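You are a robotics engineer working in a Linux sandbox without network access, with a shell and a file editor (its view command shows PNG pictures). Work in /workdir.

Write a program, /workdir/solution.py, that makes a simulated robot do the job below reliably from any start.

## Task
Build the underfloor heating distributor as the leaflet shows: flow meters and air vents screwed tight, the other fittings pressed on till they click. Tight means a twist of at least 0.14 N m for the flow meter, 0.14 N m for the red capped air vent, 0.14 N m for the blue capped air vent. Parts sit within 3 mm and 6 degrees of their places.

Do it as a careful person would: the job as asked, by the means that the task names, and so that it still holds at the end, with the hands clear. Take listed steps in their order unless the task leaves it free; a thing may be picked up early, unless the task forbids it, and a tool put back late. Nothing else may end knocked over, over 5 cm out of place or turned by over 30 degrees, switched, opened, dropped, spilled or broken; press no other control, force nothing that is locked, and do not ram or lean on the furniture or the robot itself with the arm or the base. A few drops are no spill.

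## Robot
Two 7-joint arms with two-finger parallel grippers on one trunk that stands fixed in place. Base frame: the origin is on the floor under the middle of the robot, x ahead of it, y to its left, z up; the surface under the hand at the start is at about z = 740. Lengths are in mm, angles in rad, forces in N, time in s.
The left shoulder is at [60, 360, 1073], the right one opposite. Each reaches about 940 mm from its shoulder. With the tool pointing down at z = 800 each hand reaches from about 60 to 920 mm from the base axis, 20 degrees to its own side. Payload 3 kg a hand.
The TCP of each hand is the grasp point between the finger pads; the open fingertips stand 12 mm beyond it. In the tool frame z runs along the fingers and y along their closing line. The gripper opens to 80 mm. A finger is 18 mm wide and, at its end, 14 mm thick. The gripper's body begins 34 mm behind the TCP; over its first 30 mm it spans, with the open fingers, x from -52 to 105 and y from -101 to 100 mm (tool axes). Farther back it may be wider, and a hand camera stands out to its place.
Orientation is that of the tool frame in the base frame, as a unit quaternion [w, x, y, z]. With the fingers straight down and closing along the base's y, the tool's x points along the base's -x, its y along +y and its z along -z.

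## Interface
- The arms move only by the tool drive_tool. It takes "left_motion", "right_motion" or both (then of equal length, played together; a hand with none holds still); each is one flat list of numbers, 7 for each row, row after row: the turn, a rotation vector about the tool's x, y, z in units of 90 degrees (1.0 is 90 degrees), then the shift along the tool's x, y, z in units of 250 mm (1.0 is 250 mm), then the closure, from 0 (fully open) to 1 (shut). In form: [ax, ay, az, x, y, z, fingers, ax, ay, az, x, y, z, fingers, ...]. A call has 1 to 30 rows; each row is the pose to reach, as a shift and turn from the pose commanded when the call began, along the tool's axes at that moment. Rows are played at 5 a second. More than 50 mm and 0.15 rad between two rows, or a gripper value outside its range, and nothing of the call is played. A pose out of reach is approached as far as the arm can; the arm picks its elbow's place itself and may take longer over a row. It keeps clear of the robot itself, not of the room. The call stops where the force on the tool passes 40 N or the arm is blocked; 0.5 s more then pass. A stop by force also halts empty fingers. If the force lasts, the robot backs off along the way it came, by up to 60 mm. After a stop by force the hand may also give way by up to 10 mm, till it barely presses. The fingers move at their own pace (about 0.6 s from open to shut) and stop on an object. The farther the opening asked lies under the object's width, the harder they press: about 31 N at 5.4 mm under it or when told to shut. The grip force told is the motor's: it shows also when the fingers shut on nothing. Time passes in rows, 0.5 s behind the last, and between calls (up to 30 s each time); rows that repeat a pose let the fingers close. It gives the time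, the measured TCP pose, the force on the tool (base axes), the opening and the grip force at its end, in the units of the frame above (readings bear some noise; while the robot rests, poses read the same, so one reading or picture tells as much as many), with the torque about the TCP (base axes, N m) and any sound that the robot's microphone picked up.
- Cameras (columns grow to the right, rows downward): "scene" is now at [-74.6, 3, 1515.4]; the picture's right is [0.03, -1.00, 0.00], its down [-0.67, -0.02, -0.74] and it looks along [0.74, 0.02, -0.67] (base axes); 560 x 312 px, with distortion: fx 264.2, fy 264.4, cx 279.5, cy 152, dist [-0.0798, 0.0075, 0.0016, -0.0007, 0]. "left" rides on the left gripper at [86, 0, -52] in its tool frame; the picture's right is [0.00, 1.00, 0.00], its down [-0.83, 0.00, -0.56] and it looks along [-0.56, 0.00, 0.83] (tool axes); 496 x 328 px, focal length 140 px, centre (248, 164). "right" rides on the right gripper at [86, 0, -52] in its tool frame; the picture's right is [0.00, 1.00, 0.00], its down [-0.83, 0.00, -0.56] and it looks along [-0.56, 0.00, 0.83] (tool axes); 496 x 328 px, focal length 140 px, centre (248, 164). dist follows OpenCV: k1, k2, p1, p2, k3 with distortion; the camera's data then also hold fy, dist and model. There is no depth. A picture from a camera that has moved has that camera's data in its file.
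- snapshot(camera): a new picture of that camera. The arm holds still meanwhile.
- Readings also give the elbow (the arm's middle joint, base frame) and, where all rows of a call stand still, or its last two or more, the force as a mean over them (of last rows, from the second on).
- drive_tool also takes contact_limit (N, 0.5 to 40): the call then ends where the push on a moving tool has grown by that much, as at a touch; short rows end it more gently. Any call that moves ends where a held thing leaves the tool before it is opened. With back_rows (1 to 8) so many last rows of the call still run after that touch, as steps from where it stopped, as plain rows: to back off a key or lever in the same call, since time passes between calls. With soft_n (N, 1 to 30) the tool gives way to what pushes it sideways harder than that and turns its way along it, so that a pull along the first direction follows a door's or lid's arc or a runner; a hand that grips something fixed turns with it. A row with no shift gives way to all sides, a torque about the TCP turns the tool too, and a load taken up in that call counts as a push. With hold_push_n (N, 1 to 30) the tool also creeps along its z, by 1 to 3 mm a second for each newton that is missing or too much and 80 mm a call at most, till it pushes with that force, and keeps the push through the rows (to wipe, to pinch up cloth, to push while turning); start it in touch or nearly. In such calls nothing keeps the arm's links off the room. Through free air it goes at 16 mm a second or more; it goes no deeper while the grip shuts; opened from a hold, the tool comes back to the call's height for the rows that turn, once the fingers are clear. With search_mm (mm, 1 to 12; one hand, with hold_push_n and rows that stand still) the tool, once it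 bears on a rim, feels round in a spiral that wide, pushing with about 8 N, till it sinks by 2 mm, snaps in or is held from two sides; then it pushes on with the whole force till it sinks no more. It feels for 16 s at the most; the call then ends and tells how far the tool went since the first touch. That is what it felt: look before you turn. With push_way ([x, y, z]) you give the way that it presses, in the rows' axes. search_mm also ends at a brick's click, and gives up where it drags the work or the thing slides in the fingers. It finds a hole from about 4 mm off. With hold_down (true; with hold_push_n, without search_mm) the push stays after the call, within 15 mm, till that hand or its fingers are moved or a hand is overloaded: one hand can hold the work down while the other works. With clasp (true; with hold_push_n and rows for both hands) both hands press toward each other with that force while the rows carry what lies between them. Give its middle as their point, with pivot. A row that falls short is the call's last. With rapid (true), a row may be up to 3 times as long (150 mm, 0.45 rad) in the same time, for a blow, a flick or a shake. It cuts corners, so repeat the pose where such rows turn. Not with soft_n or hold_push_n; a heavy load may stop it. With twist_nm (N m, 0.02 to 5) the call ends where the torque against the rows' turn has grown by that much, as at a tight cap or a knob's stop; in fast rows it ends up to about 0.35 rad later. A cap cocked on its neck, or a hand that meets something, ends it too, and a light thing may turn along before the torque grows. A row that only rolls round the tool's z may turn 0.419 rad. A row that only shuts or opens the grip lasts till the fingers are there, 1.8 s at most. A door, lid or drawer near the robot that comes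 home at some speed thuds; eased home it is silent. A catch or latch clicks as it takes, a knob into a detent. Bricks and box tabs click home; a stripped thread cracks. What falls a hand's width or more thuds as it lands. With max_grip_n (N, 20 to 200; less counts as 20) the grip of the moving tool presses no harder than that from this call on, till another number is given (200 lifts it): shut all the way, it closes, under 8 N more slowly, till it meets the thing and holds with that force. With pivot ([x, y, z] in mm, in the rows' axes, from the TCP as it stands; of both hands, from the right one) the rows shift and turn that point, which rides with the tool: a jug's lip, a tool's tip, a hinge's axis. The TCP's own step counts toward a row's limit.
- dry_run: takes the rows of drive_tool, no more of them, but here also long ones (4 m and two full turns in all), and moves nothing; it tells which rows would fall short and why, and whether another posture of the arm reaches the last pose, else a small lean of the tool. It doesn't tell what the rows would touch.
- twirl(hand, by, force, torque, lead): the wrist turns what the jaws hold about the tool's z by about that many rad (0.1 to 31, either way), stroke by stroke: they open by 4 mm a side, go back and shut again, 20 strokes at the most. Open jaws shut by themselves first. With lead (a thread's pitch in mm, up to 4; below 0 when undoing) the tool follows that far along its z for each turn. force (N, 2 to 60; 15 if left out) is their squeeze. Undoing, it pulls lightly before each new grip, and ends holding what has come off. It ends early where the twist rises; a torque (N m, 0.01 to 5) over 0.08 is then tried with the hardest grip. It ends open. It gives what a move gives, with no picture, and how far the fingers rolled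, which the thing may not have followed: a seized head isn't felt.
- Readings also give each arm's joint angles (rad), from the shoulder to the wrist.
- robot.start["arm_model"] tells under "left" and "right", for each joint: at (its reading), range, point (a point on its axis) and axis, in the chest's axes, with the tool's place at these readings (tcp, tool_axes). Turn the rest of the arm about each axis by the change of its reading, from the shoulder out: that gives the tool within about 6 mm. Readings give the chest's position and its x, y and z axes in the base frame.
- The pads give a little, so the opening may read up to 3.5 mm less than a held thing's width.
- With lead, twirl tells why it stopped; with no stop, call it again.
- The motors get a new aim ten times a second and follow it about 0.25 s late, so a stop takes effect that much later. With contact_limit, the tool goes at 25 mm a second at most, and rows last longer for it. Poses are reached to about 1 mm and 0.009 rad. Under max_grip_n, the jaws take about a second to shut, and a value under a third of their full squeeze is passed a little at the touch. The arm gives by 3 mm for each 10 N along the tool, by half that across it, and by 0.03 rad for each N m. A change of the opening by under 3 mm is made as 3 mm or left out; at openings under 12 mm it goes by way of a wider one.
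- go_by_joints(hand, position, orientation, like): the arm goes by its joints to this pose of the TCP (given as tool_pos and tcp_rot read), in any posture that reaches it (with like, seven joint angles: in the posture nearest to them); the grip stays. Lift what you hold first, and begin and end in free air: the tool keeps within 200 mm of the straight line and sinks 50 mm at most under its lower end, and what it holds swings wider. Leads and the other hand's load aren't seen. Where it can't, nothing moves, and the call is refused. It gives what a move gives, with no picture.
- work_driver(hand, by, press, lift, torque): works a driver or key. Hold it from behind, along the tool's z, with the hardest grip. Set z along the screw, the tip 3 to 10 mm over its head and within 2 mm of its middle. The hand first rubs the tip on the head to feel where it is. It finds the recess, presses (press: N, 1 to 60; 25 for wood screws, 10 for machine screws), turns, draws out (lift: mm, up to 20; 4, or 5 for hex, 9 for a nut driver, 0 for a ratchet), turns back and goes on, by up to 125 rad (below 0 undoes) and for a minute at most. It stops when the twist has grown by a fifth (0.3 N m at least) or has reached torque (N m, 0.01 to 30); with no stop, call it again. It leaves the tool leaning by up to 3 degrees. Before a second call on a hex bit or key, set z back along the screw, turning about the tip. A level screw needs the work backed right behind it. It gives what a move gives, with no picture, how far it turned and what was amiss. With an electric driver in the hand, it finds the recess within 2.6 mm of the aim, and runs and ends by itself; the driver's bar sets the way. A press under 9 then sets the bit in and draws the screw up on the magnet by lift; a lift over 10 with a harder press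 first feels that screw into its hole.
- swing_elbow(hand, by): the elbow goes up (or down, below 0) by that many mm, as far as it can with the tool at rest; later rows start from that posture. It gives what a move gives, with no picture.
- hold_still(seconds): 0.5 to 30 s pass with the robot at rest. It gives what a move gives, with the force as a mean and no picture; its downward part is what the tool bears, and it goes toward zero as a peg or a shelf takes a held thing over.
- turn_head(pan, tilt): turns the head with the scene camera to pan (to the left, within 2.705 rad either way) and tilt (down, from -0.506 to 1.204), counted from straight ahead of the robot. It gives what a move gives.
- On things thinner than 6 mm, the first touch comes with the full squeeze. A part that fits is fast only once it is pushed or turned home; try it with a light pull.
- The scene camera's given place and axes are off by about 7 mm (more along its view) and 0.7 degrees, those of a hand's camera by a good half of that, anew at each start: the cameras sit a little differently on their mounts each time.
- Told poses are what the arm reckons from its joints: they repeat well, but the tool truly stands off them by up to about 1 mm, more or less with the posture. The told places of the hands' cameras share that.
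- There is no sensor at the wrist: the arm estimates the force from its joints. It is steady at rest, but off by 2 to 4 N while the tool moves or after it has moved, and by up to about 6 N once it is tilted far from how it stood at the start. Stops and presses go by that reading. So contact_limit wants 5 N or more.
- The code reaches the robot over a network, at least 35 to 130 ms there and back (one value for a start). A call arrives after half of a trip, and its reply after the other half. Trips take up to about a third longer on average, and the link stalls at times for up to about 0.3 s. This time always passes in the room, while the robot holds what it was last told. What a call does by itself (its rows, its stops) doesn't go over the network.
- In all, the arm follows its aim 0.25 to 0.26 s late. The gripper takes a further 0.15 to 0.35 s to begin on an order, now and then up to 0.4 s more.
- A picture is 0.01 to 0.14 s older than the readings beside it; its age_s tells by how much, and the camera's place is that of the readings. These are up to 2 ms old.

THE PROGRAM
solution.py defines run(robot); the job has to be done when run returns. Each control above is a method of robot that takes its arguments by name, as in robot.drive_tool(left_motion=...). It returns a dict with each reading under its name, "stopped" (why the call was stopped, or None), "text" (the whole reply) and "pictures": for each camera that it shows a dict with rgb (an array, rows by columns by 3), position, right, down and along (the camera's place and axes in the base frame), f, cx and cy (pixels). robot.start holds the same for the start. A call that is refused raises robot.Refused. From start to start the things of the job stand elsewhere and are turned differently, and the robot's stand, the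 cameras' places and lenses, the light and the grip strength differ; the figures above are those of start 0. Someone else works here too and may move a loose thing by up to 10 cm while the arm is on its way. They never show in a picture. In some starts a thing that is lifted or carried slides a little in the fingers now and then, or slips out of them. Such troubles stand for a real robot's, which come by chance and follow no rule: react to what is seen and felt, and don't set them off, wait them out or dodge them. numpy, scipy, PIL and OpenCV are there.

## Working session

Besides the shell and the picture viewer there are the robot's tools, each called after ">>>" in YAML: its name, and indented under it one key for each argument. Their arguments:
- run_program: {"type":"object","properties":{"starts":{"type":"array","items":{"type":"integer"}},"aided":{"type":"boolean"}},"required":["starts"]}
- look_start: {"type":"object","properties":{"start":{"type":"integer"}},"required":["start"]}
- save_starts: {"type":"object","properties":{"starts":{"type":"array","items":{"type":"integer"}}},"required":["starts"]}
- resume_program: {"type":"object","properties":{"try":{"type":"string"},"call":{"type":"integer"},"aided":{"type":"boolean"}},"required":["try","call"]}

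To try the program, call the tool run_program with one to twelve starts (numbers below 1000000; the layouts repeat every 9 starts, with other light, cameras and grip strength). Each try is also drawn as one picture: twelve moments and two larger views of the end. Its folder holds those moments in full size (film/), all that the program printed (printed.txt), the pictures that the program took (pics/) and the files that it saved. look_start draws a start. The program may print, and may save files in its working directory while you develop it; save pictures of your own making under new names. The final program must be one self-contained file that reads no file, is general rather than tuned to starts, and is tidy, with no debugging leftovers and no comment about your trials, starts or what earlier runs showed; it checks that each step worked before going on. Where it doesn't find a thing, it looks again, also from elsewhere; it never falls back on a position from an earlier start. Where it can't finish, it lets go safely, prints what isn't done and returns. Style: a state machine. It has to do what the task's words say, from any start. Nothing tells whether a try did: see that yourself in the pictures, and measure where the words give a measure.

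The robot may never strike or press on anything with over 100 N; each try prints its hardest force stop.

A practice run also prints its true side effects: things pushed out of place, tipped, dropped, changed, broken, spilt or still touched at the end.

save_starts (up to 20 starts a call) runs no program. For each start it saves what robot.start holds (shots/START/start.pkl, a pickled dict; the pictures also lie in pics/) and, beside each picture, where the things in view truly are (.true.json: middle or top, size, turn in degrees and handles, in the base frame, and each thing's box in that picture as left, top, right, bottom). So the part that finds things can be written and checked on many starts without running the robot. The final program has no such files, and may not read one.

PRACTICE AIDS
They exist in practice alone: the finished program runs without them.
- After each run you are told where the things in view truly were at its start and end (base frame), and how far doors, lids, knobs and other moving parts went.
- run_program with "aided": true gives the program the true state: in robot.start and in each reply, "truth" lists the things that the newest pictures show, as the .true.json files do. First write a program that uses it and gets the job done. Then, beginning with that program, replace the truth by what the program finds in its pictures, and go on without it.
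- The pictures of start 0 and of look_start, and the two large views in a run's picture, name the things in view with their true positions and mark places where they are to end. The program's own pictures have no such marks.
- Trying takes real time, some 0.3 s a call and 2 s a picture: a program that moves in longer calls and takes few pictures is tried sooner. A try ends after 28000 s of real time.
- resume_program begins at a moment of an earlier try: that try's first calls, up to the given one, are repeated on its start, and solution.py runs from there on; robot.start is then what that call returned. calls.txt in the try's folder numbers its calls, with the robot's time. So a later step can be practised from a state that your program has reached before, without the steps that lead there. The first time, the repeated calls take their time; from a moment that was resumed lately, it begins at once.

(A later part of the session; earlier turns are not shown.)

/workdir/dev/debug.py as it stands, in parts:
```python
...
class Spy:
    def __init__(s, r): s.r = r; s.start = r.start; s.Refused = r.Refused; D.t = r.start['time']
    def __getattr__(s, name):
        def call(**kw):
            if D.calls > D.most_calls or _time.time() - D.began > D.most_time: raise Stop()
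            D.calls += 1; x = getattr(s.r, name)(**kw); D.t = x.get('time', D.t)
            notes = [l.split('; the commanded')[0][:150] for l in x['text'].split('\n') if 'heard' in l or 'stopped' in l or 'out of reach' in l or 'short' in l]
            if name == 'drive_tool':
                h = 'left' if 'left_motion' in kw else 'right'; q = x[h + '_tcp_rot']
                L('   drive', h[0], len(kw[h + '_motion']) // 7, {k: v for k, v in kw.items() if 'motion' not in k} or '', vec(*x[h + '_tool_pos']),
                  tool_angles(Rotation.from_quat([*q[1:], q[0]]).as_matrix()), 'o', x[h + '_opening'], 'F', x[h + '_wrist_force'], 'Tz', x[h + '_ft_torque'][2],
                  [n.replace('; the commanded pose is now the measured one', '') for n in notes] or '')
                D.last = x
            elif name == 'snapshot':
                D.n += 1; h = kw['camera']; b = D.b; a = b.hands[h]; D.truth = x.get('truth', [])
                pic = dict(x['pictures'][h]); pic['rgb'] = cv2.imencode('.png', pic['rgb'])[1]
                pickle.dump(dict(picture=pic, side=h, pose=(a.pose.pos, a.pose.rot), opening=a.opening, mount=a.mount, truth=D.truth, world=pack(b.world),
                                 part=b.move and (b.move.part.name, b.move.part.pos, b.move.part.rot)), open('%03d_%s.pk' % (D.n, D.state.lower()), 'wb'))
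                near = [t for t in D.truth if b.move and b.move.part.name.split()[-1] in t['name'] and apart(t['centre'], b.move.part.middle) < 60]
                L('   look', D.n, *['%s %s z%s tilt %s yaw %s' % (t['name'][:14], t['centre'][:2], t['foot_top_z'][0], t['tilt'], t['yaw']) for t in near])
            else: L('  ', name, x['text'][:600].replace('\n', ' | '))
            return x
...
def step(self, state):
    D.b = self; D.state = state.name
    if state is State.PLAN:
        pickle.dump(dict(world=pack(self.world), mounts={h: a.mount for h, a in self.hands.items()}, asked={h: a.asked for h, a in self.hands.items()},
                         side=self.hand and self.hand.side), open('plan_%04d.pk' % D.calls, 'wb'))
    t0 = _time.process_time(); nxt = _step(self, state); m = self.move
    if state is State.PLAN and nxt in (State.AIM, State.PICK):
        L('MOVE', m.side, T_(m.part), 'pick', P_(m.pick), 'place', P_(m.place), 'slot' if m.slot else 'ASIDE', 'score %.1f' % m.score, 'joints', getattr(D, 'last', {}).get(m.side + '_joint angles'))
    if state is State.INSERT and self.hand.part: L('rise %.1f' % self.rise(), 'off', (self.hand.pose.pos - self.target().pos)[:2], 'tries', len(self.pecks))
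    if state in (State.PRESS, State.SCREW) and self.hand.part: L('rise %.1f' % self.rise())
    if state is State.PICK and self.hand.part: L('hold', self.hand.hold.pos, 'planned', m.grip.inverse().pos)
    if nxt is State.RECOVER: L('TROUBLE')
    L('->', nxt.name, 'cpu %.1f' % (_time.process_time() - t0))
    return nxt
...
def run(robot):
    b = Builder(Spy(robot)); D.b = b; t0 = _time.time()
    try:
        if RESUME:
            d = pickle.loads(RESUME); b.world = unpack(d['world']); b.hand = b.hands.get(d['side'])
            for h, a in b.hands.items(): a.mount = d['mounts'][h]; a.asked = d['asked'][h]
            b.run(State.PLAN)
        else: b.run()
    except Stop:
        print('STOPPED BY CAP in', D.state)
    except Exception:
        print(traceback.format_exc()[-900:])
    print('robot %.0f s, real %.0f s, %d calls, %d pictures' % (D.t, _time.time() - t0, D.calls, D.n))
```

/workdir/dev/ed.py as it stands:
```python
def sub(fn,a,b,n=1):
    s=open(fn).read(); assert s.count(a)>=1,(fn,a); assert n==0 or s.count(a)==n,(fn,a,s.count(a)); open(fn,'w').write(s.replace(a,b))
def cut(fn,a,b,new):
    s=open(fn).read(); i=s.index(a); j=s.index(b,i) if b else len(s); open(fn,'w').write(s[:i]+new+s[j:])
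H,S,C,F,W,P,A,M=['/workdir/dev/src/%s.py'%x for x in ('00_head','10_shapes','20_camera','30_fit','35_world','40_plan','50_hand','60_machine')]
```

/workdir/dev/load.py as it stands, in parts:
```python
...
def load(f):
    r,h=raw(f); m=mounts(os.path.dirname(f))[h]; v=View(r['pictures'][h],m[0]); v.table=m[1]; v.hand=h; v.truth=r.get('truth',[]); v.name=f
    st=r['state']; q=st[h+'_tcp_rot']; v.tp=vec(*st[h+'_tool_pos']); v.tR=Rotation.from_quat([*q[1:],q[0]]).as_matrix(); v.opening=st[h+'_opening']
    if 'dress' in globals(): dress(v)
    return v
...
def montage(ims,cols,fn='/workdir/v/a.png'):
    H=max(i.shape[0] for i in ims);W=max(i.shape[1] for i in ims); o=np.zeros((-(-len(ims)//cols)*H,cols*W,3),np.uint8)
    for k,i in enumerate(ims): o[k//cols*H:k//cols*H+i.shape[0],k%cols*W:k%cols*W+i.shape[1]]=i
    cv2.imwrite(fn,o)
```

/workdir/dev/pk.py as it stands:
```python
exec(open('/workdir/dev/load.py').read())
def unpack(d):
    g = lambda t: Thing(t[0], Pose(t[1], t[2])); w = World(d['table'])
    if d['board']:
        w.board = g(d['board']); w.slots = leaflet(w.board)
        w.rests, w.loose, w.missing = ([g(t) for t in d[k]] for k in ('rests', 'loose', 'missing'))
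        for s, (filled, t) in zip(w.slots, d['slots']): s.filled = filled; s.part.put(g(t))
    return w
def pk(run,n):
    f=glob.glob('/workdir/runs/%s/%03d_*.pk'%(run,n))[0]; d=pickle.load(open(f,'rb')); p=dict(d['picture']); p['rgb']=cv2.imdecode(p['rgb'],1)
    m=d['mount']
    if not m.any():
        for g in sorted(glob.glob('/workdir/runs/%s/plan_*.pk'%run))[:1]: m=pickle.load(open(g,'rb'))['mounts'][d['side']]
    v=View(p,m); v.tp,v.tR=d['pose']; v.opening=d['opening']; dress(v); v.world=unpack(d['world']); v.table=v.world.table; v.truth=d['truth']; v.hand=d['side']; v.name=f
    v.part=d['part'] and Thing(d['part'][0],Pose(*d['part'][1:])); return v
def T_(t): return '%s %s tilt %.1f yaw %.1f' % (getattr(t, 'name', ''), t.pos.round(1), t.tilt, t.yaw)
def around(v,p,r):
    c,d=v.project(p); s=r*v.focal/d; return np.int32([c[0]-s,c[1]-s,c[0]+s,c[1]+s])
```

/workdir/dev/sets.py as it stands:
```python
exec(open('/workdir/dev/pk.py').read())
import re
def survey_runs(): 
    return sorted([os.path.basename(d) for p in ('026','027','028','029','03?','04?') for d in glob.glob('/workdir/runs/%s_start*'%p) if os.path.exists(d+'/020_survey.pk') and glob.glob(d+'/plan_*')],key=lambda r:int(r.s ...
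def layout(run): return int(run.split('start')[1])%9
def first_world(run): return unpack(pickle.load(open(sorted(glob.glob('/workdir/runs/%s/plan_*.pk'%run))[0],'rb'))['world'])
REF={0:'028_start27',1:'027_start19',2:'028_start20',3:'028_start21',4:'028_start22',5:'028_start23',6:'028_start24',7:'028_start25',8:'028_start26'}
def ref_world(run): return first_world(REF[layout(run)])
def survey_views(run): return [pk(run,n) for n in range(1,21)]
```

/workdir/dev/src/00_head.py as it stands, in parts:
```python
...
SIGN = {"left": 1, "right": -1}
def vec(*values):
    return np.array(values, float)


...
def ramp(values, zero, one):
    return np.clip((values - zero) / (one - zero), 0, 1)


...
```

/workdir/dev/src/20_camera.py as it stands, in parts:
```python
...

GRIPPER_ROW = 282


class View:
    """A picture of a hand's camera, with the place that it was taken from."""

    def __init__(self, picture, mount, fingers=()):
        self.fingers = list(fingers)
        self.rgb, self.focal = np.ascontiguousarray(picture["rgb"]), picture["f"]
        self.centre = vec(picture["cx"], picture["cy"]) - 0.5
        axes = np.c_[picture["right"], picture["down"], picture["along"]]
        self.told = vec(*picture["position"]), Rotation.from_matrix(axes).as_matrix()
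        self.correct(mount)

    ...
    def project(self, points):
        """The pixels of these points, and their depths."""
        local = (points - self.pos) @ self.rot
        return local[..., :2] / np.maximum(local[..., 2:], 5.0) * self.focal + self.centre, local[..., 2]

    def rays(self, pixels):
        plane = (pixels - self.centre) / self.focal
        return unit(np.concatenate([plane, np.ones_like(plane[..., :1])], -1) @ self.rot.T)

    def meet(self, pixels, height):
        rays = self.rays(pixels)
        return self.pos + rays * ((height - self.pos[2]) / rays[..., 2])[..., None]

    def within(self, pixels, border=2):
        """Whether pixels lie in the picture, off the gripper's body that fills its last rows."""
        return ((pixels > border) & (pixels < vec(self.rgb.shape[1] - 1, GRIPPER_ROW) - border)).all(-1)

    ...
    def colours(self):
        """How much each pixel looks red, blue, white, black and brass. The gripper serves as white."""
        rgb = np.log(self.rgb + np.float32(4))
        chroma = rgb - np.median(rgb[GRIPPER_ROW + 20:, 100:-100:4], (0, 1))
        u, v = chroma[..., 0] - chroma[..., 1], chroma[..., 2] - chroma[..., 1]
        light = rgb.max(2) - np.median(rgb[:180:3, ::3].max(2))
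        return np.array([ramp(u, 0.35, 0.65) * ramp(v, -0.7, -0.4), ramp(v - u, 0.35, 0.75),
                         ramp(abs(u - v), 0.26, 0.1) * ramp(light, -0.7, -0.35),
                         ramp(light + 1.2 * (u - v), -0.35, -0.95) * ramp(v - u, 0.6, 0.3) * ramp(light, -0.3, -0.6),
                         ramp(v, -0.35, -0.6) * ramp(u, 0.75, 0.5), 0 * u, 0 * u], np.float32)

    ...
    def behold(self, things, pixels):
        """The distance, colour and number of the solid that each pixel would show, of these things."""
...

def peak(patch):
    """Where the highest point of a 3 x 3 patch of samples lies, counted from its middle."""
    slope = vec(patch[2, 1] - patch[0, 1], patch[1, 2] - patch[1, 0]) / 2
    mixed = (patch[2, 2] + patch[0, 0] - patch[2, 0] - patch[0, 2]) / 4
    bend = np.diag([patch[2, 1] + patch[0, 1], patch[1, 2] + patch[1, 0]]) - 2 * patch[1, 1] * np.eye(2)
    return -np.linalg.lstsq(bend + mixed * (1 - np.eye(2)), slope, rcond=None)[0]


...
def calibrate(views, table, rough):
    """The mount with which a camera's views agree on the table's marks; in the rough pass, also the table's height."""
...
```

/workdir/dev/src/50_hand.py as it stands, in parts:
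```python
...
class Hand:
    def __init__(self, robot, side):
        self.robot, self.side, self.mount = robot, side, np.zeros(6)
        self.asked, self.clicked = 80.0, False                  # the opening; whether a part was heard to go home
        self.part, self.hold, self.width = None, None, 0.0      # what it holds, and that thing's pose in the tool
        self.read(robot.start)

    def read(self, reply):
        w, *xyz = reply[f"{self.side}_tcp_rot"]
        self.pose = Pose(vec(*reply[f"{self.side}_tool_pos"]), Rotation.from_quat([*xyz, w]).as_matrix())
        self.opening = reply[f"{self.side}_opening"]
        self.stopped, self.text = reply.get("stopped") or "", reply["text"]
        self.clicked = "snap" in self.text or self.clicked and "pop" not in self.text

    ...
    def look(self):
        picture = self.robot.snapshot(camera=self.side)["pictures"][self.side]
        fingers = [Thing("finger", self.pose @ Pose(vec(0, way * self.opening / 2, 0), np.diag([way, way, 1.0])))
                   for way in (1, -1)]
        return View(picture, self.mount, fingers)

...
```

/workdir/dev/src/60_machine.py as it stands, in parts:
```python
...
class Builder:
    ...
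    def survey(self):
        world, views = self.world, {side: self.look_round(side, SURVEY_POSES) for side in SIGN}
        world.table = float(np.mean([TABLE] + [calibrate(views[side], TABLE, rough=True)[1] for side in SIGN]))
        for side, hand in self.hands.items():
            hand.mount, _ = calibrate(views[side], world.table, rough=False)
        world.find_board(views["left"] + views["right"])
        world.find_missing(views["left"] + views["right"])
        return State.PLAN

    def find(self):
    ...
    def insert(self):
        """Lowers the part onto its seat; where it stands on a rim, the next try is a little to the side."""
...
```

```bash
cd /workdir/dev; cat load.py t25.py t26.py t27.py; ls ../runs | tail -30
```

```text
import glob,pickle,os,sys,time
for _f in sorted(glob.glob('/workdir/dev/src/*.py')): exec(compile(open(_f).read(),_f,'exec'))
np.set_printoptions(precision=2,suppress=True,linewidth=200)
def tool_angles(rot):
    import warnings; warnings.simplefilter('ignore'); return Rotation.from_matrix(rot @ DOWN).as_euler("ZYX", degrees=True) * [1, -1, 1]
SETS=sorted(glob.glob('/workdir/runs/02[02]_start*'),key=lambda d:int(d.split('start')[1]))
def raw(f):
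    r=pickle.load(open(f,'rb')); h=list(r['pictures'])[0]; return r,h
def mounts(d):
    fn=d+'/mounts.pk'
    if not os.path.exists(fn):
        out={}
        for h in SIGN:
            fs=sorted(glob.glob(d+'/*_survey.pkl')) or sorted(glob.glob(d+'/%s*.pkl'%h[0]))
            vs=[View(r['pictures'][h],np.zeros(6)) for r,g in map(raw,fs) if g==h]
            t=time.time(); out[h]=calibrate(vs,740.); print(d[-12:],h,out[h][0],round(out[h][1],2),getattr(calibrate,'info',0),round(time.time()-t,1))
        pickle.dump(out,open(fn,'wb'))
    return pickle.load(open(fn,'rb'))
def load(f):
    r,h=raw(f); m=mounts(os.path.dirname(f))[h]; v=View(r['pictures'][h],m[0]); v.table=m[1]; v.hand=h; v.truth=r.get('truth',[]); v.name=f
    st=r['state']; q=st[h+'_tcp_rot']; v.tp=vec(*st[h+'_tool_pos']); v.tR=Rotation.from_quat([*q[1:],q[0]]).as_matrix(); v.opening=st[h+'_opening']
    if 'dress' in globals(): dress(v)
    return v
def short(n):
    for k,s in (('clamp','clamp'),('flow','flow meter'),('actuator','actuator')):
        if k in n: return s
    for k,s in (('bar','bar'),('vent','vent'),('thermo','thermometer'),('wheel','wheel')):
        if k in n: return n.split()[0]+' '+s
def true_things(v,z=None):
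    out=[]
    for t in v.truth:
        n=short(t['name'])
        if n is None or t['tilt']>3: continue
        R=turn('z',t['yaw']+90); p=vec(*t['centre'][:2],t['foot_top_z'][0])
        if 'bar' in n: p=p+vec(0,0,18)-R@vec(0,22.5,0)
        out.append(Thing(n,Pose(p+(v.table-740)*UP,R)))
    return out
def dress(v):
    v.fingers=[Thing('finger',Pose(v.tp+s*v.opening/2*v.tR[:,1],v.tR@np.diag([s,s,1.]))) for s in (1,-1)]
def draw(v,things,box=None,s=4,others=(),size=None):
    im=np.ascontiguousarray(v.rgb[...,::-1]); im=(255*(im/255.)**.8).astype(np.uint8)
    if box is None:
        c=np.vstack([v.project(t.place(t.shape.corners))[0] for t in things]); box=np.r_[np.maximum(c.min(0)-8,0),np.minimum(c.max(0)+8,[495,327])].astype(int)
    x0,y0,x1,y1=box
    if size: s=size/max(x1-x0,y1-y0,1)
    M=np.float32([[-s,0,s*x1],[0,-s,s*y1]]); out=cv2.warpAffine(im,M,(size,size) if size else (int(s*(x1-x0)),int(s*(y1-y0))),flags=cv2.INTER_CUBIC)
    for t in things:
        P,px,w,i,o=outline(t,v,[u for u in others if u is not t and not (u.name==t.name and apart(u.pos,t.pos)<12)])
        if not len(P): continue
        d=edge_offsets(v,px,w,i,o,2.5)
        for p,n,e in zip(px,w,d):
            cv2.circle(out,tuple(np.int32(M@np.r_[p,1])),1,(0,255,0) if np.isfinite(e) else (255,0,255),-1)
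            if np.isfinite(e): cv2.line(out,tuple(np.int32(M@np.r_[p,1])),tuple(np.int32(M@np.r_[p+e*n,1])),(0,255,255))
    return out
def montage(ims,cols,fn='/workdir/v/a.png'):
    H=max(i.shape[0] for i in ims);W=max(i.shape[1] for i in ims); o=np.zeros((-(-len(ims)//cols)*H,cols*W,3),np.uint8)
    for k,i in enumerate(ims): o[k//cols*H:k//cols*H+i.shape[0],k%cols*W:k%cols*W+i.shape[1]]=i
    cv2.imwrite(fn,o)
exec(open('pk.py').read())
def classes(v):
    c=v.colours; pal=np.float32([[0,0,255],[255,0,0],[255,255,255],[0,200,0],[0,220,255]])
    im=np.einsum('khw,kc->hwc',c[:5],pal).clip(0,255).astype(np.uint8)
    return np.hstack([v.rgb[::-1,::-1,::-1],im[::-1,::-1]])[30:]
if __name__=='__main__':
    montage([cv2.resize(classes(pk(a.split(':')[0],int(a.split(':')[1]))),None,fx=.8,fy=.8,interpolation=cv2.INTER_AREA) for a in sys.argv[1:]],2)
exec(open('sets.py').read())
rows=[]
gy,gx=np.mgrid[2:280:4,2:496:4]; px=np.c_[gx.ravel(),gy.ravel()].astype(float)
for run in survey_runs():
    w=ref_world(run)
    for k,v in enumerate(survey_views(run)):
        L=np.log(v.rgb+np.float32(4)); things=w.things+v.fingers
        col=[v.behold(things,px+d) for d in ((0,0),(2,2),(-2,-2),(2,-2),(-2,2))]
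        same=np.all([c[2]==col[0][2] for c in col],0); depth,c,solid=col[0]
        P=v.meet(px,w.table); table=same&(solid<0)&(v.rays(px)[:,2]<-0.2)&(P[:,0]>470)&(P[:,0]<990)&(abs(P[:,1])<560)
        vals=L[gy.ravel(),gx.ravel()]; r=dict(run=run,k=k,table=np.median(vals[table],0),dark=np.median(vals[table][vals[table][:,1]<np.percentile(vals[table][:,1],30)],0),body=np.median(L[302:,100:-100:4],(0,1)),all=np.median(L[:180:3,::3],(0,1)))
        fin=same&(solid>=100*len(w.things))&(solid%100==1); r['finger']=np.median(vals[fin],0)
        r['parts']=[]
        for n,t in enumerate(w.things):
            if np.linalg.norm(t.middle-v.pos)>400: continue
            for cc in range(5):
                m=same&(solid//100==n)&(c==cc)&(solid>=0)
                if m.sum()>=3:
                    near=table&(np.linalg.norm(P-t.pos,axis=1)<70)
                    r['parts'].append((t.name,cc,np.median(vals[m],0),np.median(vals[near],0) if near.sum()>5 else r['table']))
        rows.append(r)
    print(run,end=' ',flush=True)
pickle.dump(rows,open('colours.pk','wb'))
import pickle,numpy as np
np.set_printoptions(precision=2,suppress=True,linewidth=200)
rows=pickle.load(open('colours.pk','rb')); uv=lambda x:np.c_[x[:,0]-x[:,1],x[:,2]-x[:,1],x[:,1]]
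def pc(x): 
    x=x[np.isfinite(x).all(1)]; return ' '.join('%s%s'%(n,np.percentile(x[:,i],[1,10,50,90,99])) for i,n in enumerate('uvl'))
for ref in ('body','finger'):
    print('table -',ref,pc(uv(np.array([r['table']-r[ref] for r in rows]))))
for key,sel in (('actuator',2),('thermometer',2),('meter',2),('clamp',3),('board',3),('vent',4),('wheel',0),('wheel',1)):
    print(key,sel)
    for ref in ('body','finger','table','near'):
        x=np.array([p[2]-(p[3] if ref=='near' else r[ref]) for r in rows for p in r['parts'] if key in p[0] and p[1]==sel]); print('   %-7s'%ref,len(x),pc(uv(x)))
022_start8
022_start9
023_start0
024_start10
024_start8
024_start9
025_start0
026_start0
026_start1
026_start2
026_start3
026_start4
027_start11
027_start12
027_start13
027_start14
027_start15
027_start16
027_start17
027_start18
027_start19
028_start20
028_start21
028_start22
028_start23
028_start24
028_start25
028_start26
028_start27
028_start28
```

```bash
cd /workdir/dev; python3 t25.py 028_start28:2 028_start28:12 028_start28:13 028_start20:2
```

```text
(no output)
```

View /workdir/v/a.png

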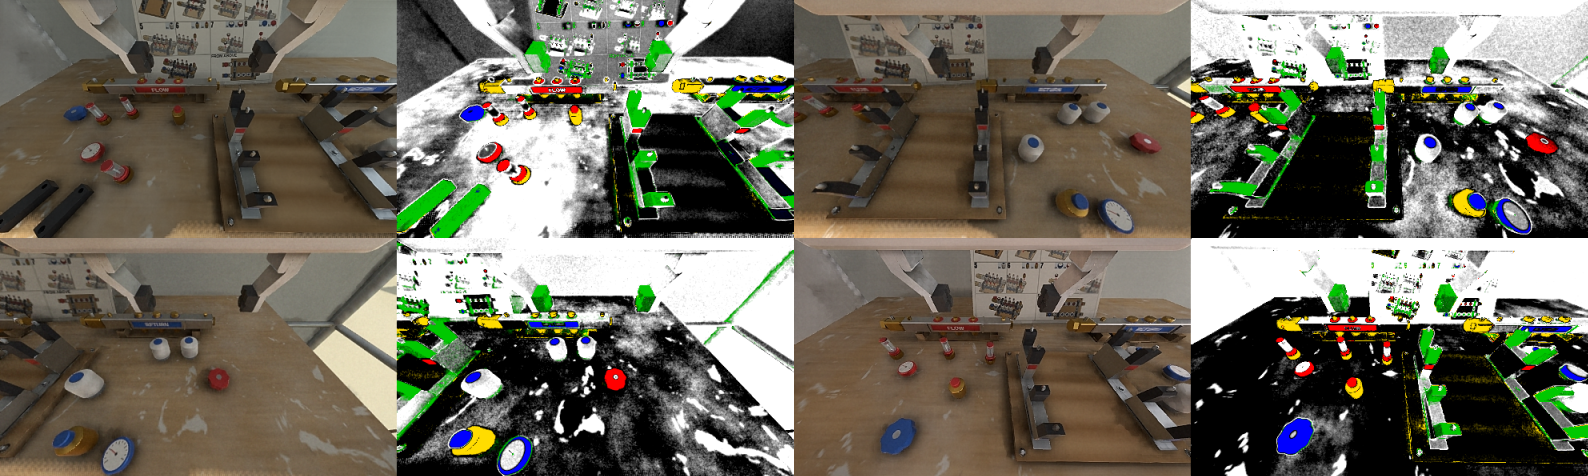

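```bash
cd /workdir/dev; cat > t28.py <<'E'
import pickle,numpy as np
np.set_printoptions(precision=2,suppress=True,linewidth=220)
rows=pickle.load(open('colours.pk','rb')); uv=lambda x:np.c_[x[:,0]-x[:,1],x[:,2]-x[:,1],x[:,1]]
for run in sorted({r['run'] for r in rows},key=lambda r:int(r.split('start')[1])):
    out=[]
    for ks in (range(10),range(10,20)):
        x=uv(np.array([r['table'] for r in rows if r['run']==run and r['k'] in ks]))
        w=uv(np.array([p[2] for r in rows if r['run']==run and r['k'] in ks for p in r['parts'] if p[0]=='actuator' and p[1]==2] or [[np.nan]*3]))
        out.append('%s sd %s white-table %s sd %s'%(np.median(x,0),x.std(0),np.median(w,0)-np.median(x,0),w.std(0)))
    print(run[-7:],*out)
E
python3 t28.py
```

```text
_start0 [ 0.2  -0.26  4.82] sd [0.01 0.01 0.08] white-table [-0.12  0.21  0.05] sd [0. 0. 0.] [ 0.23 -0.26  4.62] sd [0.01 0.01 0.03] white-table [-0.14  0.22  0.3 ] sd [0.02 0.01 0.14]
_start1 [ 0.1  -0.16  4.76] sd [0.01 0.01 0.06] white-table [-0.12  0.21  0.18] sd [0. 0. 0.] [ 0.13 -0.2   4.78] sd [0.01 0.01 0.04] white-table [-0.13  0.21  0.26] sd [0.01 0.02 0.17]
_start2 [ 0.15 -0.22  4.71] sd [0.01 0.01 0.06] white-table [-0.13  0.2  -0.08] sd [0. 0. 0.] [ 0.17 -0.25  4.87] sd [0.01 0.01 0.11] white-table [-0.14  0.21  0.23] sd [0.02 0.02 0.2 ]
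_start3 [ 0.15 -0.22  4.84] sd [0.01 0.01 0.07] white-table [-0.11  0.19 -0.07] sd [0.   0.   0.12] [ 0.13 -0.21  4.8 ] sd [0.01 0.01 0.06] white-table [-0.13  0.21  0.32] sd [0.01 0.01 0.09]
_start4 [ 0.15 -0.24  4.81] sd [0.01 0.01 0.07] white-table [nan nan nan] sd [nan nan nan] [ 0.16 -0.24  4.74] sd [0.01 0.01 0.1 ] white-table [-0.14  0.22  0.25] sd [0.02 0.02 0.25]
start11 [ 0.19 -0.29  4.76] sd [0.   0.01 0.05] white-table [-0.12  0.21  0.19] sd [0. 0. 0.] [ 0.13 -0.23  4.79] sd [0.   0.01 0.1 ] white-table [-0.13  0.22  0.27] sd [0.02 0.02 0.2 ]
start12 [ 0.14 -0.22  4.56] sd [0.01 0.01 0.07] white-table [-0.12  0.19  0.19] sd [0.02 0.   0.06] [ 0.1  -0.2   4.77] sd [0.01 0.01 0.12] white-table [-0.13  0.22  0.37] sd [0.01 0.01 0.15]
start13 [ 0.19 -0.27  4.74] sd [0.01 0.01 0.06] white-table [nan nan nan] sd [nan nan nan] [ 0.16 -0.23  4.77] sd [0.   0.01 0.06] white-table [-0.14  0.21  0.32] sd [0.02 0.02 0.19]
start14 [ 0.12 -0.19  4.91] sd [0.01 0.01 0.09] white-table [nan nan nan] sd [nan nan nan] [ 0.13 -0.18  4.89] sd [0.01 0.01 0.11] white-table [-0.13  0.21  0.21] sd [0.01 0.01 0.19]
start15 [ 0.19 -0.23  4.42] sd [0.01 0.02 0.09] white-table [nan nan nan] sd [nan nan nan] [ 0.19 -0.27  4.41] sd [0.01 0.02 0.04] white-table [-0.14  0.22  0.27] sd [0.02 0.03 0.19]
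start16 [ 0.22 -0.28  4.7 ] sd [0.01 0.01 0.05] white-table [nan nan nan] sd [nan nan nan] [ 0.16 -0.23  4.72] sd [0.01 0.01 0.04] white-table [-0.14  0.22  0.34] sd [0.02 0.02 0.13]
start17 [ 0.18 -0.26  4.55] sd [0.   0.01 0.07] white-table [-0.13  0.22  0.02] sd [0. 0. 0.] [ 0.22 -0.28  4.75] sd [0.01 0.01 0.12] white-table [-0.14  0.22  0.25] sd [0.02 0.02 0.24]
start18 [ 0.22 -0.29  4.41] sd [0.01 0.01 0.05] white-table [nan nan nan] sd [nan nan nan] [ 0.17 -0.26  4.71] sd [0.01 0.01 0.05] white-table [-0.14  0.22  0.34] sd [0.01 0.01 0.16]
start19 [ 0.16 -0.3   4.77] sd [0.01 0.01 0.04] white-table [-0.13  0.21  0.13] sd [0. 0. 0.] [ 0.18 -0.3   4.74] sd [0.01 0.01 0.04] white-table [-0.14  0.22  0.3 ] sd [0.02 0.03 0.16]
start20 [ 0.21 -0.27  4.63] sd [0.   0.01 0.05] white-table [-0.11  0.16 -0.04] sd [0. 0. 0.] [ 0.04 -0.17  4.78] sd [0.   0.01 0.11] white-table [-0.14  0.22  0.33] sd [0.02 0.02 0.21]
start21 [ 0.21 -0.33  4.56] sd [0.01 0.01 0.05] white-table [-0.11  0.18 -0.04] sd [0.02 0.   0.11] [ 0.25 -0.32  4.61] sd [0.01 0.01 0.06] white-table [-0.14  0.22  0.34] sd [0.01 0.01 0.09]
start22 [ 0.18 -0.3   5.06] sd [0.02 0.03 0.27] white-table [nan nan nan] sd [nan nan nan] [ 0.17 -0.25  4.84] sd [0.03 0.03 0.21] white-table [-0.15  0.22  0.08] sd [0.02 0.03 0.21]
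start23 [ 0.22 -0.29  4.86] sd [0.01 0.02 0.08] white-table [nan nan nan] sd [nan nan nan] [ 0.17 -0.22  4.87] sd [0.01 0.02 0.08] white-table [-0.12  0.22  0.19] sd [0.02 0.03 0.14]
start24 [ 0.15 -0.22  4.87] sd [0.01 0.01 0.05] white-table [nan nan nan] sd [nan nan nan] [ 0.14 -0.2   4.92] sd [0.01 0.01 0.1 ] white-table [-0.13  0.2   0.2 ] sd [0.02 0.02 0.25]
start25 [ 0.23 -0.31  4.6 ] sd [0.01 0.01 0.06] white-table [nan nan nan] sd [nan nan nan] [ 0.22 -0.27  4.64] sd [0.01 0.01 0.04] white-table [-0.14  0.22  0.33] sd [0.02 0.02 0.14]
start26 [ 0.16 -0.23  4.82] sd [0.   0.01 0.05] white-table [-0.13  0.22 -0.03] sd [0. 0. 0.] [ 0.13 -0.21  4.93] sd [0.   0.01 0.12] white-table [-0.13  0.21  0.28] sd [0.02 0.02 0.24]
start27 [ 0.22 -0.29  4.72] sd [0.   0.01 0.08] white-table [-0.11  0.19 -0.03] sd [0. 0. 0.] [ 0.18 -0.27  4.77] sd [0.01 0.01 0.13] white-table [-0.14  0.22  0.35] sd [0.02 0.02 0.19]
start28 [ 0.15 -0.25  4.48] sd [0.01 0.03 0.34] white-table [-0.13  0.19 -0.11] sd [0. 0. 0.] [ 0.18 -0.27  4.63] sd [0.02 0.04 0.29] white-table [-0.13  0.2   0.19] sd [0.02 0.02 0.19]
```

```bash
cd /workdir/dev; cat > t29.py <<'E'
exec(open('sets.py').read())
run=sys.argv[1]
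montage([cv2.resize(pk(run,int(n)).rgb[::-1,::-1,::-1][30:],None,fx=.8,fy=.8,interpolation=cv2.INTER_AREA) for n in sys.argv[2:]],4)
E
python3 t29.py 028_start28 1 3 4 5 6 7 8 9 10 11 14 15 16 17 18 19
```

```text
(no output)
```

View /workdir/v/a.png

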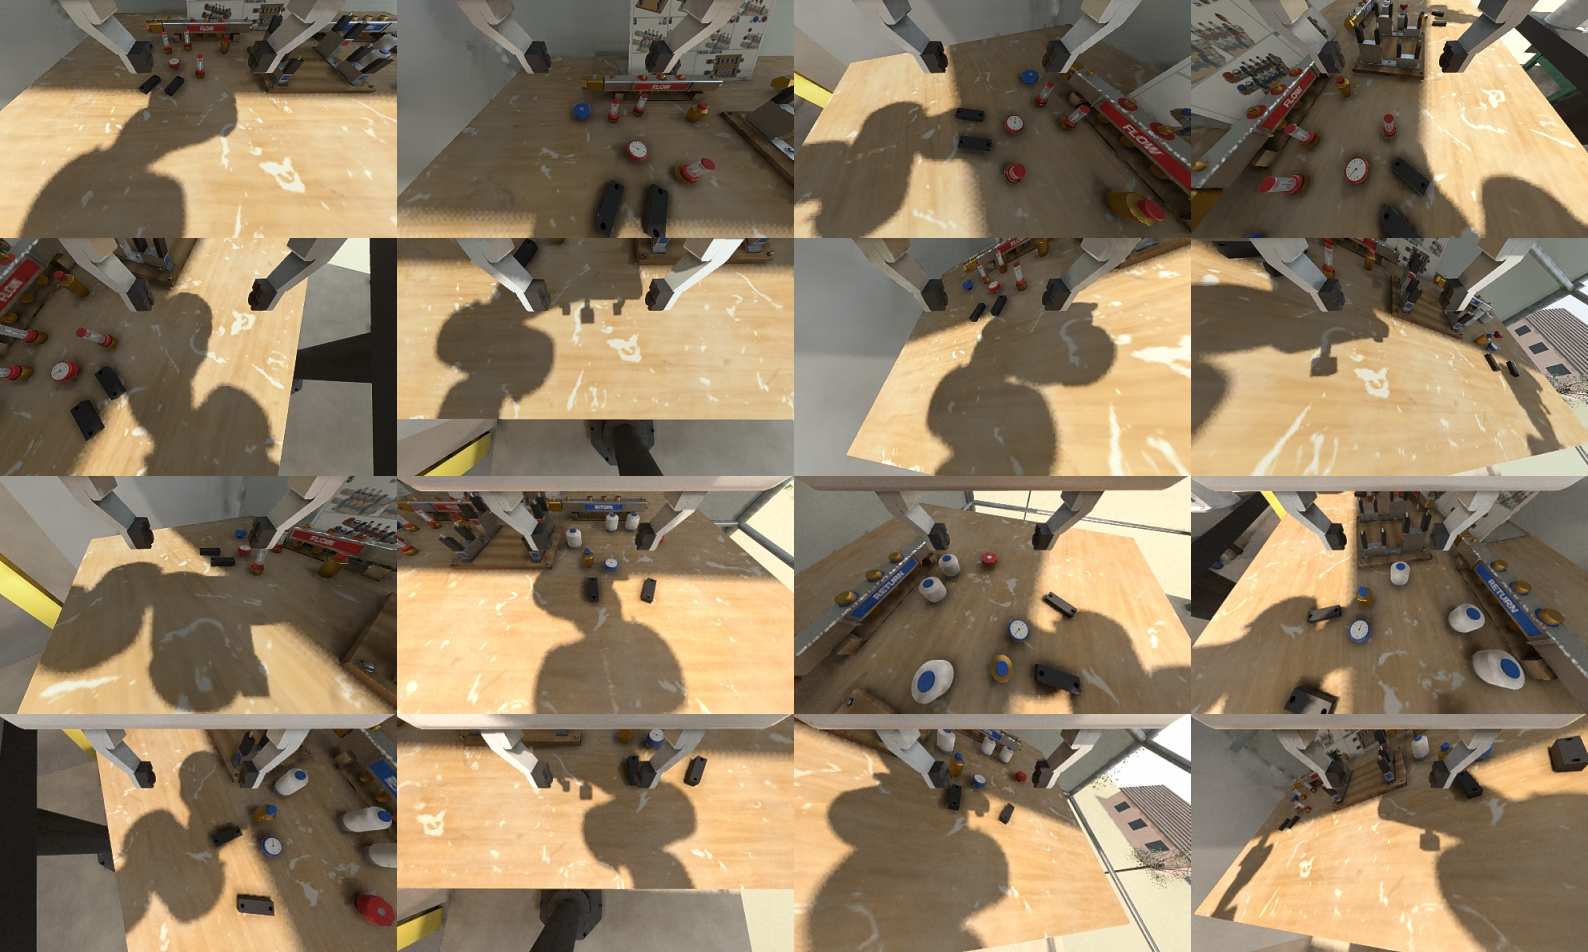

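```bash
cd /workdir/dev; cp -r src src_028; cat > e20.py <<'E'
from ed import *
sub(C,'''    def __init__(self, picture, mount, fingers=()):
        self.fingers = list(fingers)
''','''    def __init__(self, picture, mount, tint, fingers):
        self.tint, self.fingers = tint, fingers
''')
cut(C,'''        """How much each pixel looks red''','''        return np.array([ramp(u, 0.35''','''        """How much each pixel looks red, blue, white, black and brass; lightness counts against the wood nearby."""
        rgb = np.log(self.rgb + np.float32(4)) - self.tint
        u, v, light = rgb[..., 0] - rgb[..., 1], rgb[..., 2] - rgb[..., 1], rgb.max(2)
        wood = ramp(u - v, 0.18, 0.28) * ramp(u, 0.45, 0.3) * ramp(v, -0.6, -0.45)
        wood[GRIPPER_ROW:] = 0
        around = np.median(light[:180:3, ::3])
        for size in (101, 41, 15):
            total, weight = (cv2.blur(cv2.blur(layer, (size, size)), (size, size)) for layer in (wood * light, wood))
            around = (total + 0.1 * around) / (weight + 0.1)
        light = light - around
''')
sub(C,'''def peak(patch):''','''def colour_cast(views, table):
    """What a camera adds to the logarithms of red, green and blue, judged by the bare front of the table."""
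    spots = np.dstack(np.meshgrid(np.arange(480, 640, 8), np.arange(-300, 300, 8), table)).reshape(-1, 3)
    samples = []
    for view in views:
        pixels, depths = view.project(spots)
        columns, rows = np.int32(pixels[view.within(pixels) & (depths > 15)]).T
        samples.append(np.log(view.rgb[rows, columns] + np.float32(4)))
    samples = np.vstack(samples)
    return np.float32(np.median(samples - samples[:, 1:2], 0) - TABLE_HUE)


def peak(patch):''')
sub(C,'''GRIPPER_ROW = 282
''','''GRIPPER_ROW = 282
TABLE_HUE = vec(0.15, 0, -0.21)         # logarithms of the table's red, green and blue under white light
''')
sub(A,'''self.robot, self.side, self.mount = robot, side, np.zeros(6)''','''self.robot, self.side = robot, side
        self.mount, self.tint = np.zeros(6), None               # of its camera''')
sub(A,'View(picture, self.mount, fingers)','View(picture, self.mount, self.tint, fingers)')
sub(M,'''            hand.mount, _ = calibrate(views[side], world.table, rough=False)
''','''            hand.mount, _ = calibrate(views[side], world.table, rough=False)
            hand.tint = colour_cast(views[side], world.table)
            for view in views[side]:
                view.tint = hand.tint
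''')
E
python3 e20.py
python3 - <<'E'
import sys; sys.path.insert(0,'/workdir/dev')
from ed import *
sub('/workdir/dev/pk.py','''def pk(run,n):''','''def tints(run):
    fn='/workdir/runs/%s/tints.pk'%run
    if not os.path.exists(fn):
        vs=[pk(run,n,False) for n in range(1,21)]
        pickle.dump({h:colour_cast([v for v in vs if v.hand==h],740.) for h in SIGN},open(fn,'wb'))
    return pickle.load(open(fn,'rb'))
def pk(run,n,tinted=True):''')
sub('/workdir/dev/pk.py','v=View(p,m);',"v=View(p,m,(d['tint'] if d.get('tint') is not None else tints(run)[d['side']]) if tinted else None,[]);")
sub('/workdir/dev/debug.py','mount=a.mount, truth','mount=a.mount, tint=a.tint, truth')
sub('/workdir/dev/debug.py','asked={h: a.asked','tints={h: a.tint for h, a in self.hands.items()}, asked={h: a.asked')
sub('/workdir/dev/debug.py',"a.mount = d['mounts'][h];","a.mount = d['mounts'][h]; a.tint = d['tints'][h];")
E
python3 t25.py 028_start28:1 028_start28:2 028_start28:4 028_start28:5 028_start28:12 028_start28:14 028_start28:15 028_start22:2
```

```text
(no output)
```

View /workdir/v/a.png

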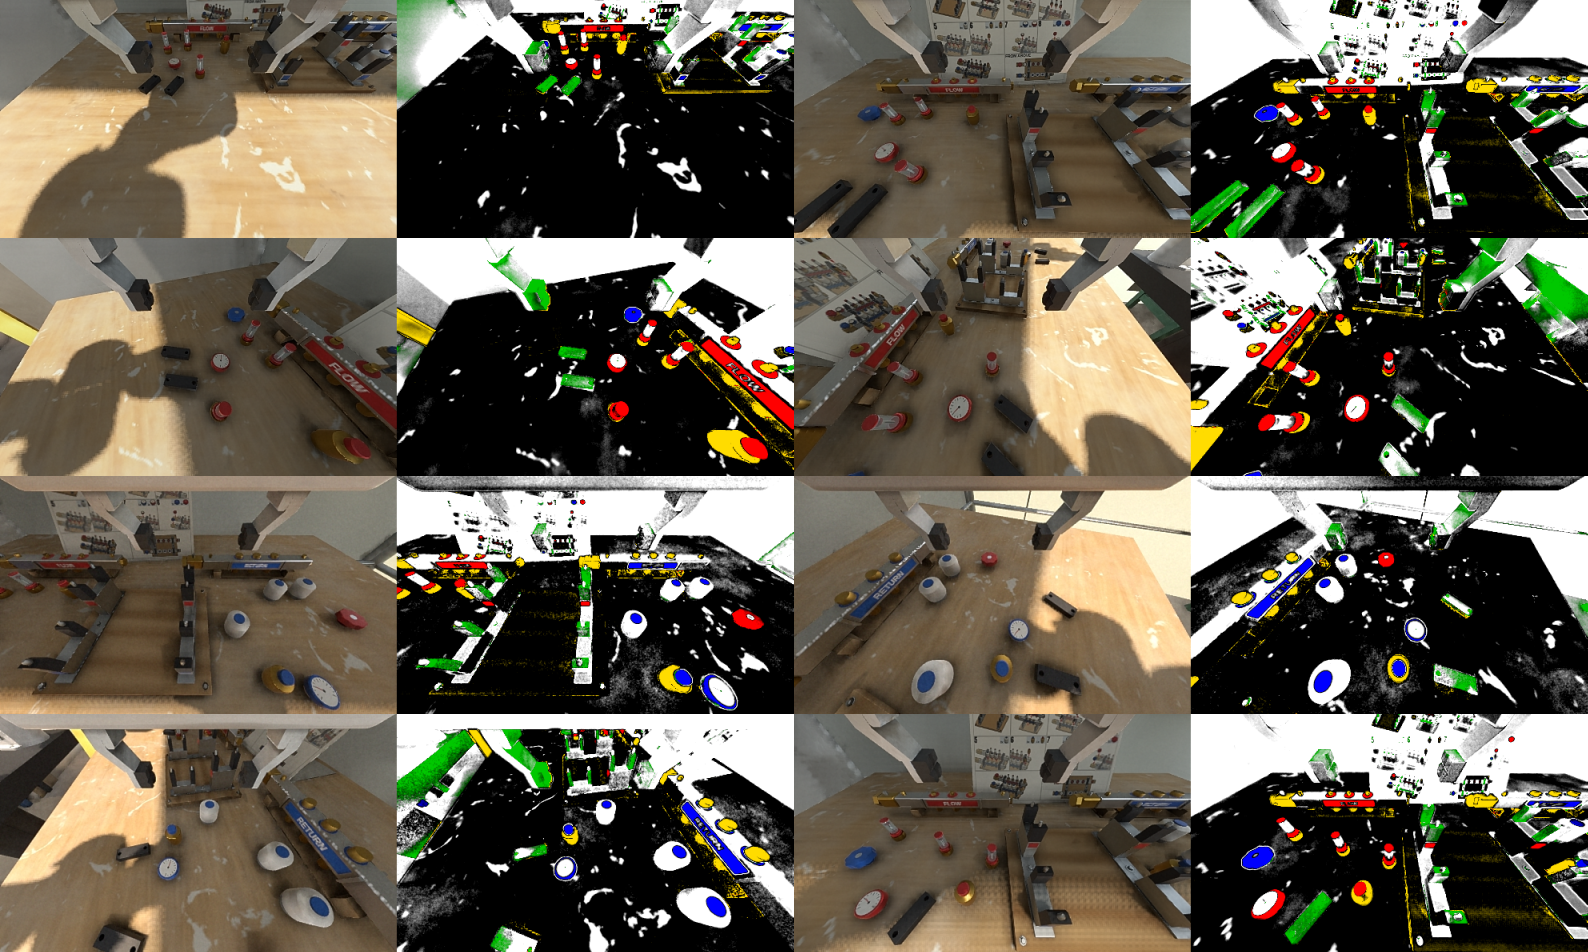

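```bash
cd /workdir/dev; cat > t30.py <<'E'
exec(open('sets.py').read())
gy,gx=np.mgrid[2:280:3,2:496:3]; px=np.c_[gx.ravel(),gy.ravel()].astype(float)
def feats(v):
    rgb = np.log(v.rgb + np.float32(4)) - v.tint
    u, w, light = rgb[..., 0] - rgb[..., 1], rgb[..., 2] - rgb[..., 1], rgb.max(2)
    wood = ramp(u - w, 0.18, 0.28) * ramp(u, 0.45, 0.3) * ramp(w, -0.6, -0.45); wood[GRIPPER_ROW:] = 0
    around = np.median(light[:180:3, ::3]); out=[u,w,light-around]
    for size in (101, 41, 15):
        total, weight = (cv2.blur(cv2.blur(layer, (size, size)), (size, size)) for layer in (wood * light, wood))
        around = (total + 0.1 * around) / (weight + 0.1); out.append(light-around)
    return np.dstack(out)
rows=[];rng=np.random.default_rng(0)
for run in survey_runs():
    w=ref_world(run); vs=[(0,v,w.things) for v in survey_views(run)[::1] if True]
    vs=[x for k,x in enumerate(vs) if k%10 in (0,1,2,3,4)]
    fs=sorted(glob.glob('/workdir/runs/%s/*_aim.pk'%run))[::3]
    for f in fs:
        v=pk(run,int(os.path.basename(f)[:3])); vs.append((1,v,v.world.things))
    for near,v,things in vs:
        F=feats(v)[gy.ravel(),gx.ravel()]; T=things+v.fingers
        col=[v.behold(T,px+d) for d in ((0,0),(1.5,1.5),(-1.5,-1.5),(1.5,-1.5),(-1.5,1.5))]
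        same=np.all([c[2]==col[0][2] for c in col],0); depth,c,solid=col[0]
        P=v.meet(px,w.table); table=(solid<0)&(v.rays(px)[:,2]<-0.2)&(P[:,0]>470)&(P[:,0]<990)&(abs(P[:,1])<560)
        lab=np.where(table,7,np.where((solid>=0)&(depth<350),c,-1)); lab[~same]=-1
        for k in (0,1,2,3,4,6,7):
            i=np.flatnonzero(lab==k); i=rng.permutation(i)[:150]
            rows+= [(int(run.split('start')[1]),near,k,*F[j]) for j in i]
    print(run,end=' ',flush=True)
np.save('pix.npy',np.float32(rows))
E
timeout 560 python3 t30.py; cat > t31.py <<'E'
import numpy as np
np.set_printoptions(precision=2,suppress=True,linewidth=220)
X=np.load('pix.npy')
for near in (0,1):
  for k,n in ((0,'red'),(1,'blue'),(2,'white'),(3,'black'),(4,'brass'),(6,'wood'),(7,'table')):
    x=X[(X[:,1]==near)&(X[:,2]==k),3:]; x=np.c_[x[:,:2],x[:,0]-x[:,1],x[:,2:]]
    print(near,'%-6s'%n,*['%s%s'%(m,np.percentile(x[:,i],[3,15,50,85,97])) for i,m in enumerate(['u','v','u-v','lg','l101','l41','l15']) if k in(2,3,6,7) or i<3])
E
python3 t31.py
```

```text
026_start0 026_start1 026_start2 026_start3 026_start4 027_start11 027_start12 027_start13 027_start14 027_start15 027_start16 027_start17 027_start18 027_start19 028_start20 028_start21 028_start22 028_start23 028_start24 028_start25 028_start26 028_start27 028_start28 0 red    u[0.21 0.78 1.13 1.34 1.44] v[-0.2  -0.1  -0.02  0.04  0.07] u-v[0.22 0.76 1.13 1.42 1.54]
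0 blue   u[-0.68 -0.61 -0.5  -0.1  -0.01] v[0.11 0.31 0.6  0.66 0.69] u-v[-1.36 -1.26 -1.11 -0.41 -0.12]
0 white  u[-0.02 -0.01  0.01  0.05  0.21] v[-0.06 -0.02  0.01  0.03  0.05] u-v[-0.06 -0.03  0.01  0.07  0.2 ] lg[-0.28 -0.06  0.22  0.36  0.52] l101[-0.08  0.14  0.38  0.55  0.66] l41[-0.    0.2   0.45  0.64  0.78] l15[0.04 0.23 0.5  0.69 0.86]
0 black  u[-0.05 -0.03  0.01  0.09  0.18] v[-0.16 -0.04  0.03  0.08  0.11] u-v[-0.13 -0.09 -0.02  0.12  0.31] lg[-1.99 -1.4  -1.09 -0.87 -0.58] l101[-1.91 -1.25 -0.97 -0.79 -0.52] l41[-1.78 -1.14 -0.85 -0.63 -0.4 ] l15[-1.41 -0.92 -0.66 -0.36 -0.02]
0 brass  u[0.19 0.22 0.3  0.41 0.46] v[-1.31 -1.12 -0.82 -0.67 -0.52] u-v[0.73 0.91 1.11 1.52 1.74]
0 wood   u[0.15 0.19 0.22 0.26 0.32] v[-0.49 -0.38 -0.32 -0.27 -0.21] u-v[0.38 0.46 0.54 0.64 0.8 ] lg[-1.3  -0.95 -0.48 -0.05  0.11] l101[-0.98 -0.63 -0.21  0.09  0.2 ] l41[-0.77 -0.43 -0.07  0.11  0.24] l15[-0.53 -0.23  0.    0.12  0.26]
0 table  u[0.09 0.12 0.15 0.18 0.2 ] v[-0.3  -0.26 -0.21 -0.17 -0.11] u-v[0.21 0.29 0.37 0.44 0.49] lg[-0.52 -0.18  0.01  0.12  0.28] l101[-0.3  -0.05  0.04  0.12  0.21] l41[-0.22 -0.03  0.02  0.09  0.18] l15[-0.12 -0.02  0.01  0.05  0.13]
1 red    u[0.16 0.64 1.11 1.29 1.39] v[-0.23 -0.09 -0.01  0.04  0.07] u-v[0.17 0.66 1.14 1.32 1.45]
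1 blue   u[-0.6  -0.52 -0.34 -0.07  0.03] v[0.05 0.3  0.54 0.62 0.66] u-v[-1.25 -1.13 -0.88 -0.37 -0.03]
1 white  u[-0.04 -0.01  0.02  0.08  0.21] v[-0.12 -0.06 -0.01  0.02  0.04] u-v[-0.06 -0.03  0.03  0.15  0.29] lg[-0.39 -0.16  0.16  0.41  0.6 ] l101[-0.33 -0.11  0.24  0.53  0.69] l41[-0.27 -0.05  0.26  0.58  0.84] l15[-0.24 -0.02  0.26  0.6   0.87]
1 black  u[-0.06 -0.03  0.02  0.09  0.17] v[-0.15 -0.04  0.03  0.08  0.13] u-v[-0.14 -0.09 -0.02  0.11  0.29] lg[-1.87 -1.48 -1.18 -0.85 -0.5 ] l101[-1.7  -1.29 -0.95 -0.67 -0.37] l41[-1.59 -1.2  -0.84 -0.53 -0.22] l15[-1.44 -1.07 -0.74 -0.39 -0.04]
1 brass  u[0.17 0.21 0.26 0.38 0.44] v[-1.22 -0.99 -0.76 -0.65 -0.41] u-v[0.62 0.88 1.02 1.36 1.64]
1 wood   u[0.15 0.19 0.22 0.26 0.29] v[-0.44 -0.37 -0.32 -0.28 -0.21] u-v[0.38 0.47 0.54 0.62 0.71] lg[-1.02 -0.66 -0.32 -0.03  0.14] l101[-0.74 -0.38 -0.08  0.08  0.19] l41[-0.52 -0.2  -0.    0.11  0.2 ] l15[-0.3  -0.08  0.01  0.08  0.16]
1 table  u[0.08 0.12 0.15 0.18 0.2 ] v[-0.29 -0.26 -0.21 -0.16 -0.1 ] u-v[0.18 0.29 0.36 0.43 0.48] lg[-0.38 -0.11  0.06  0.23  0.47] l101[-0.26 -0.04  0.05  0.14  0.25] l41[-0.19 -0.03  0.02  0.08  0.17] l15[-0.1  -0.02  0.01  0.04  0.12]
```

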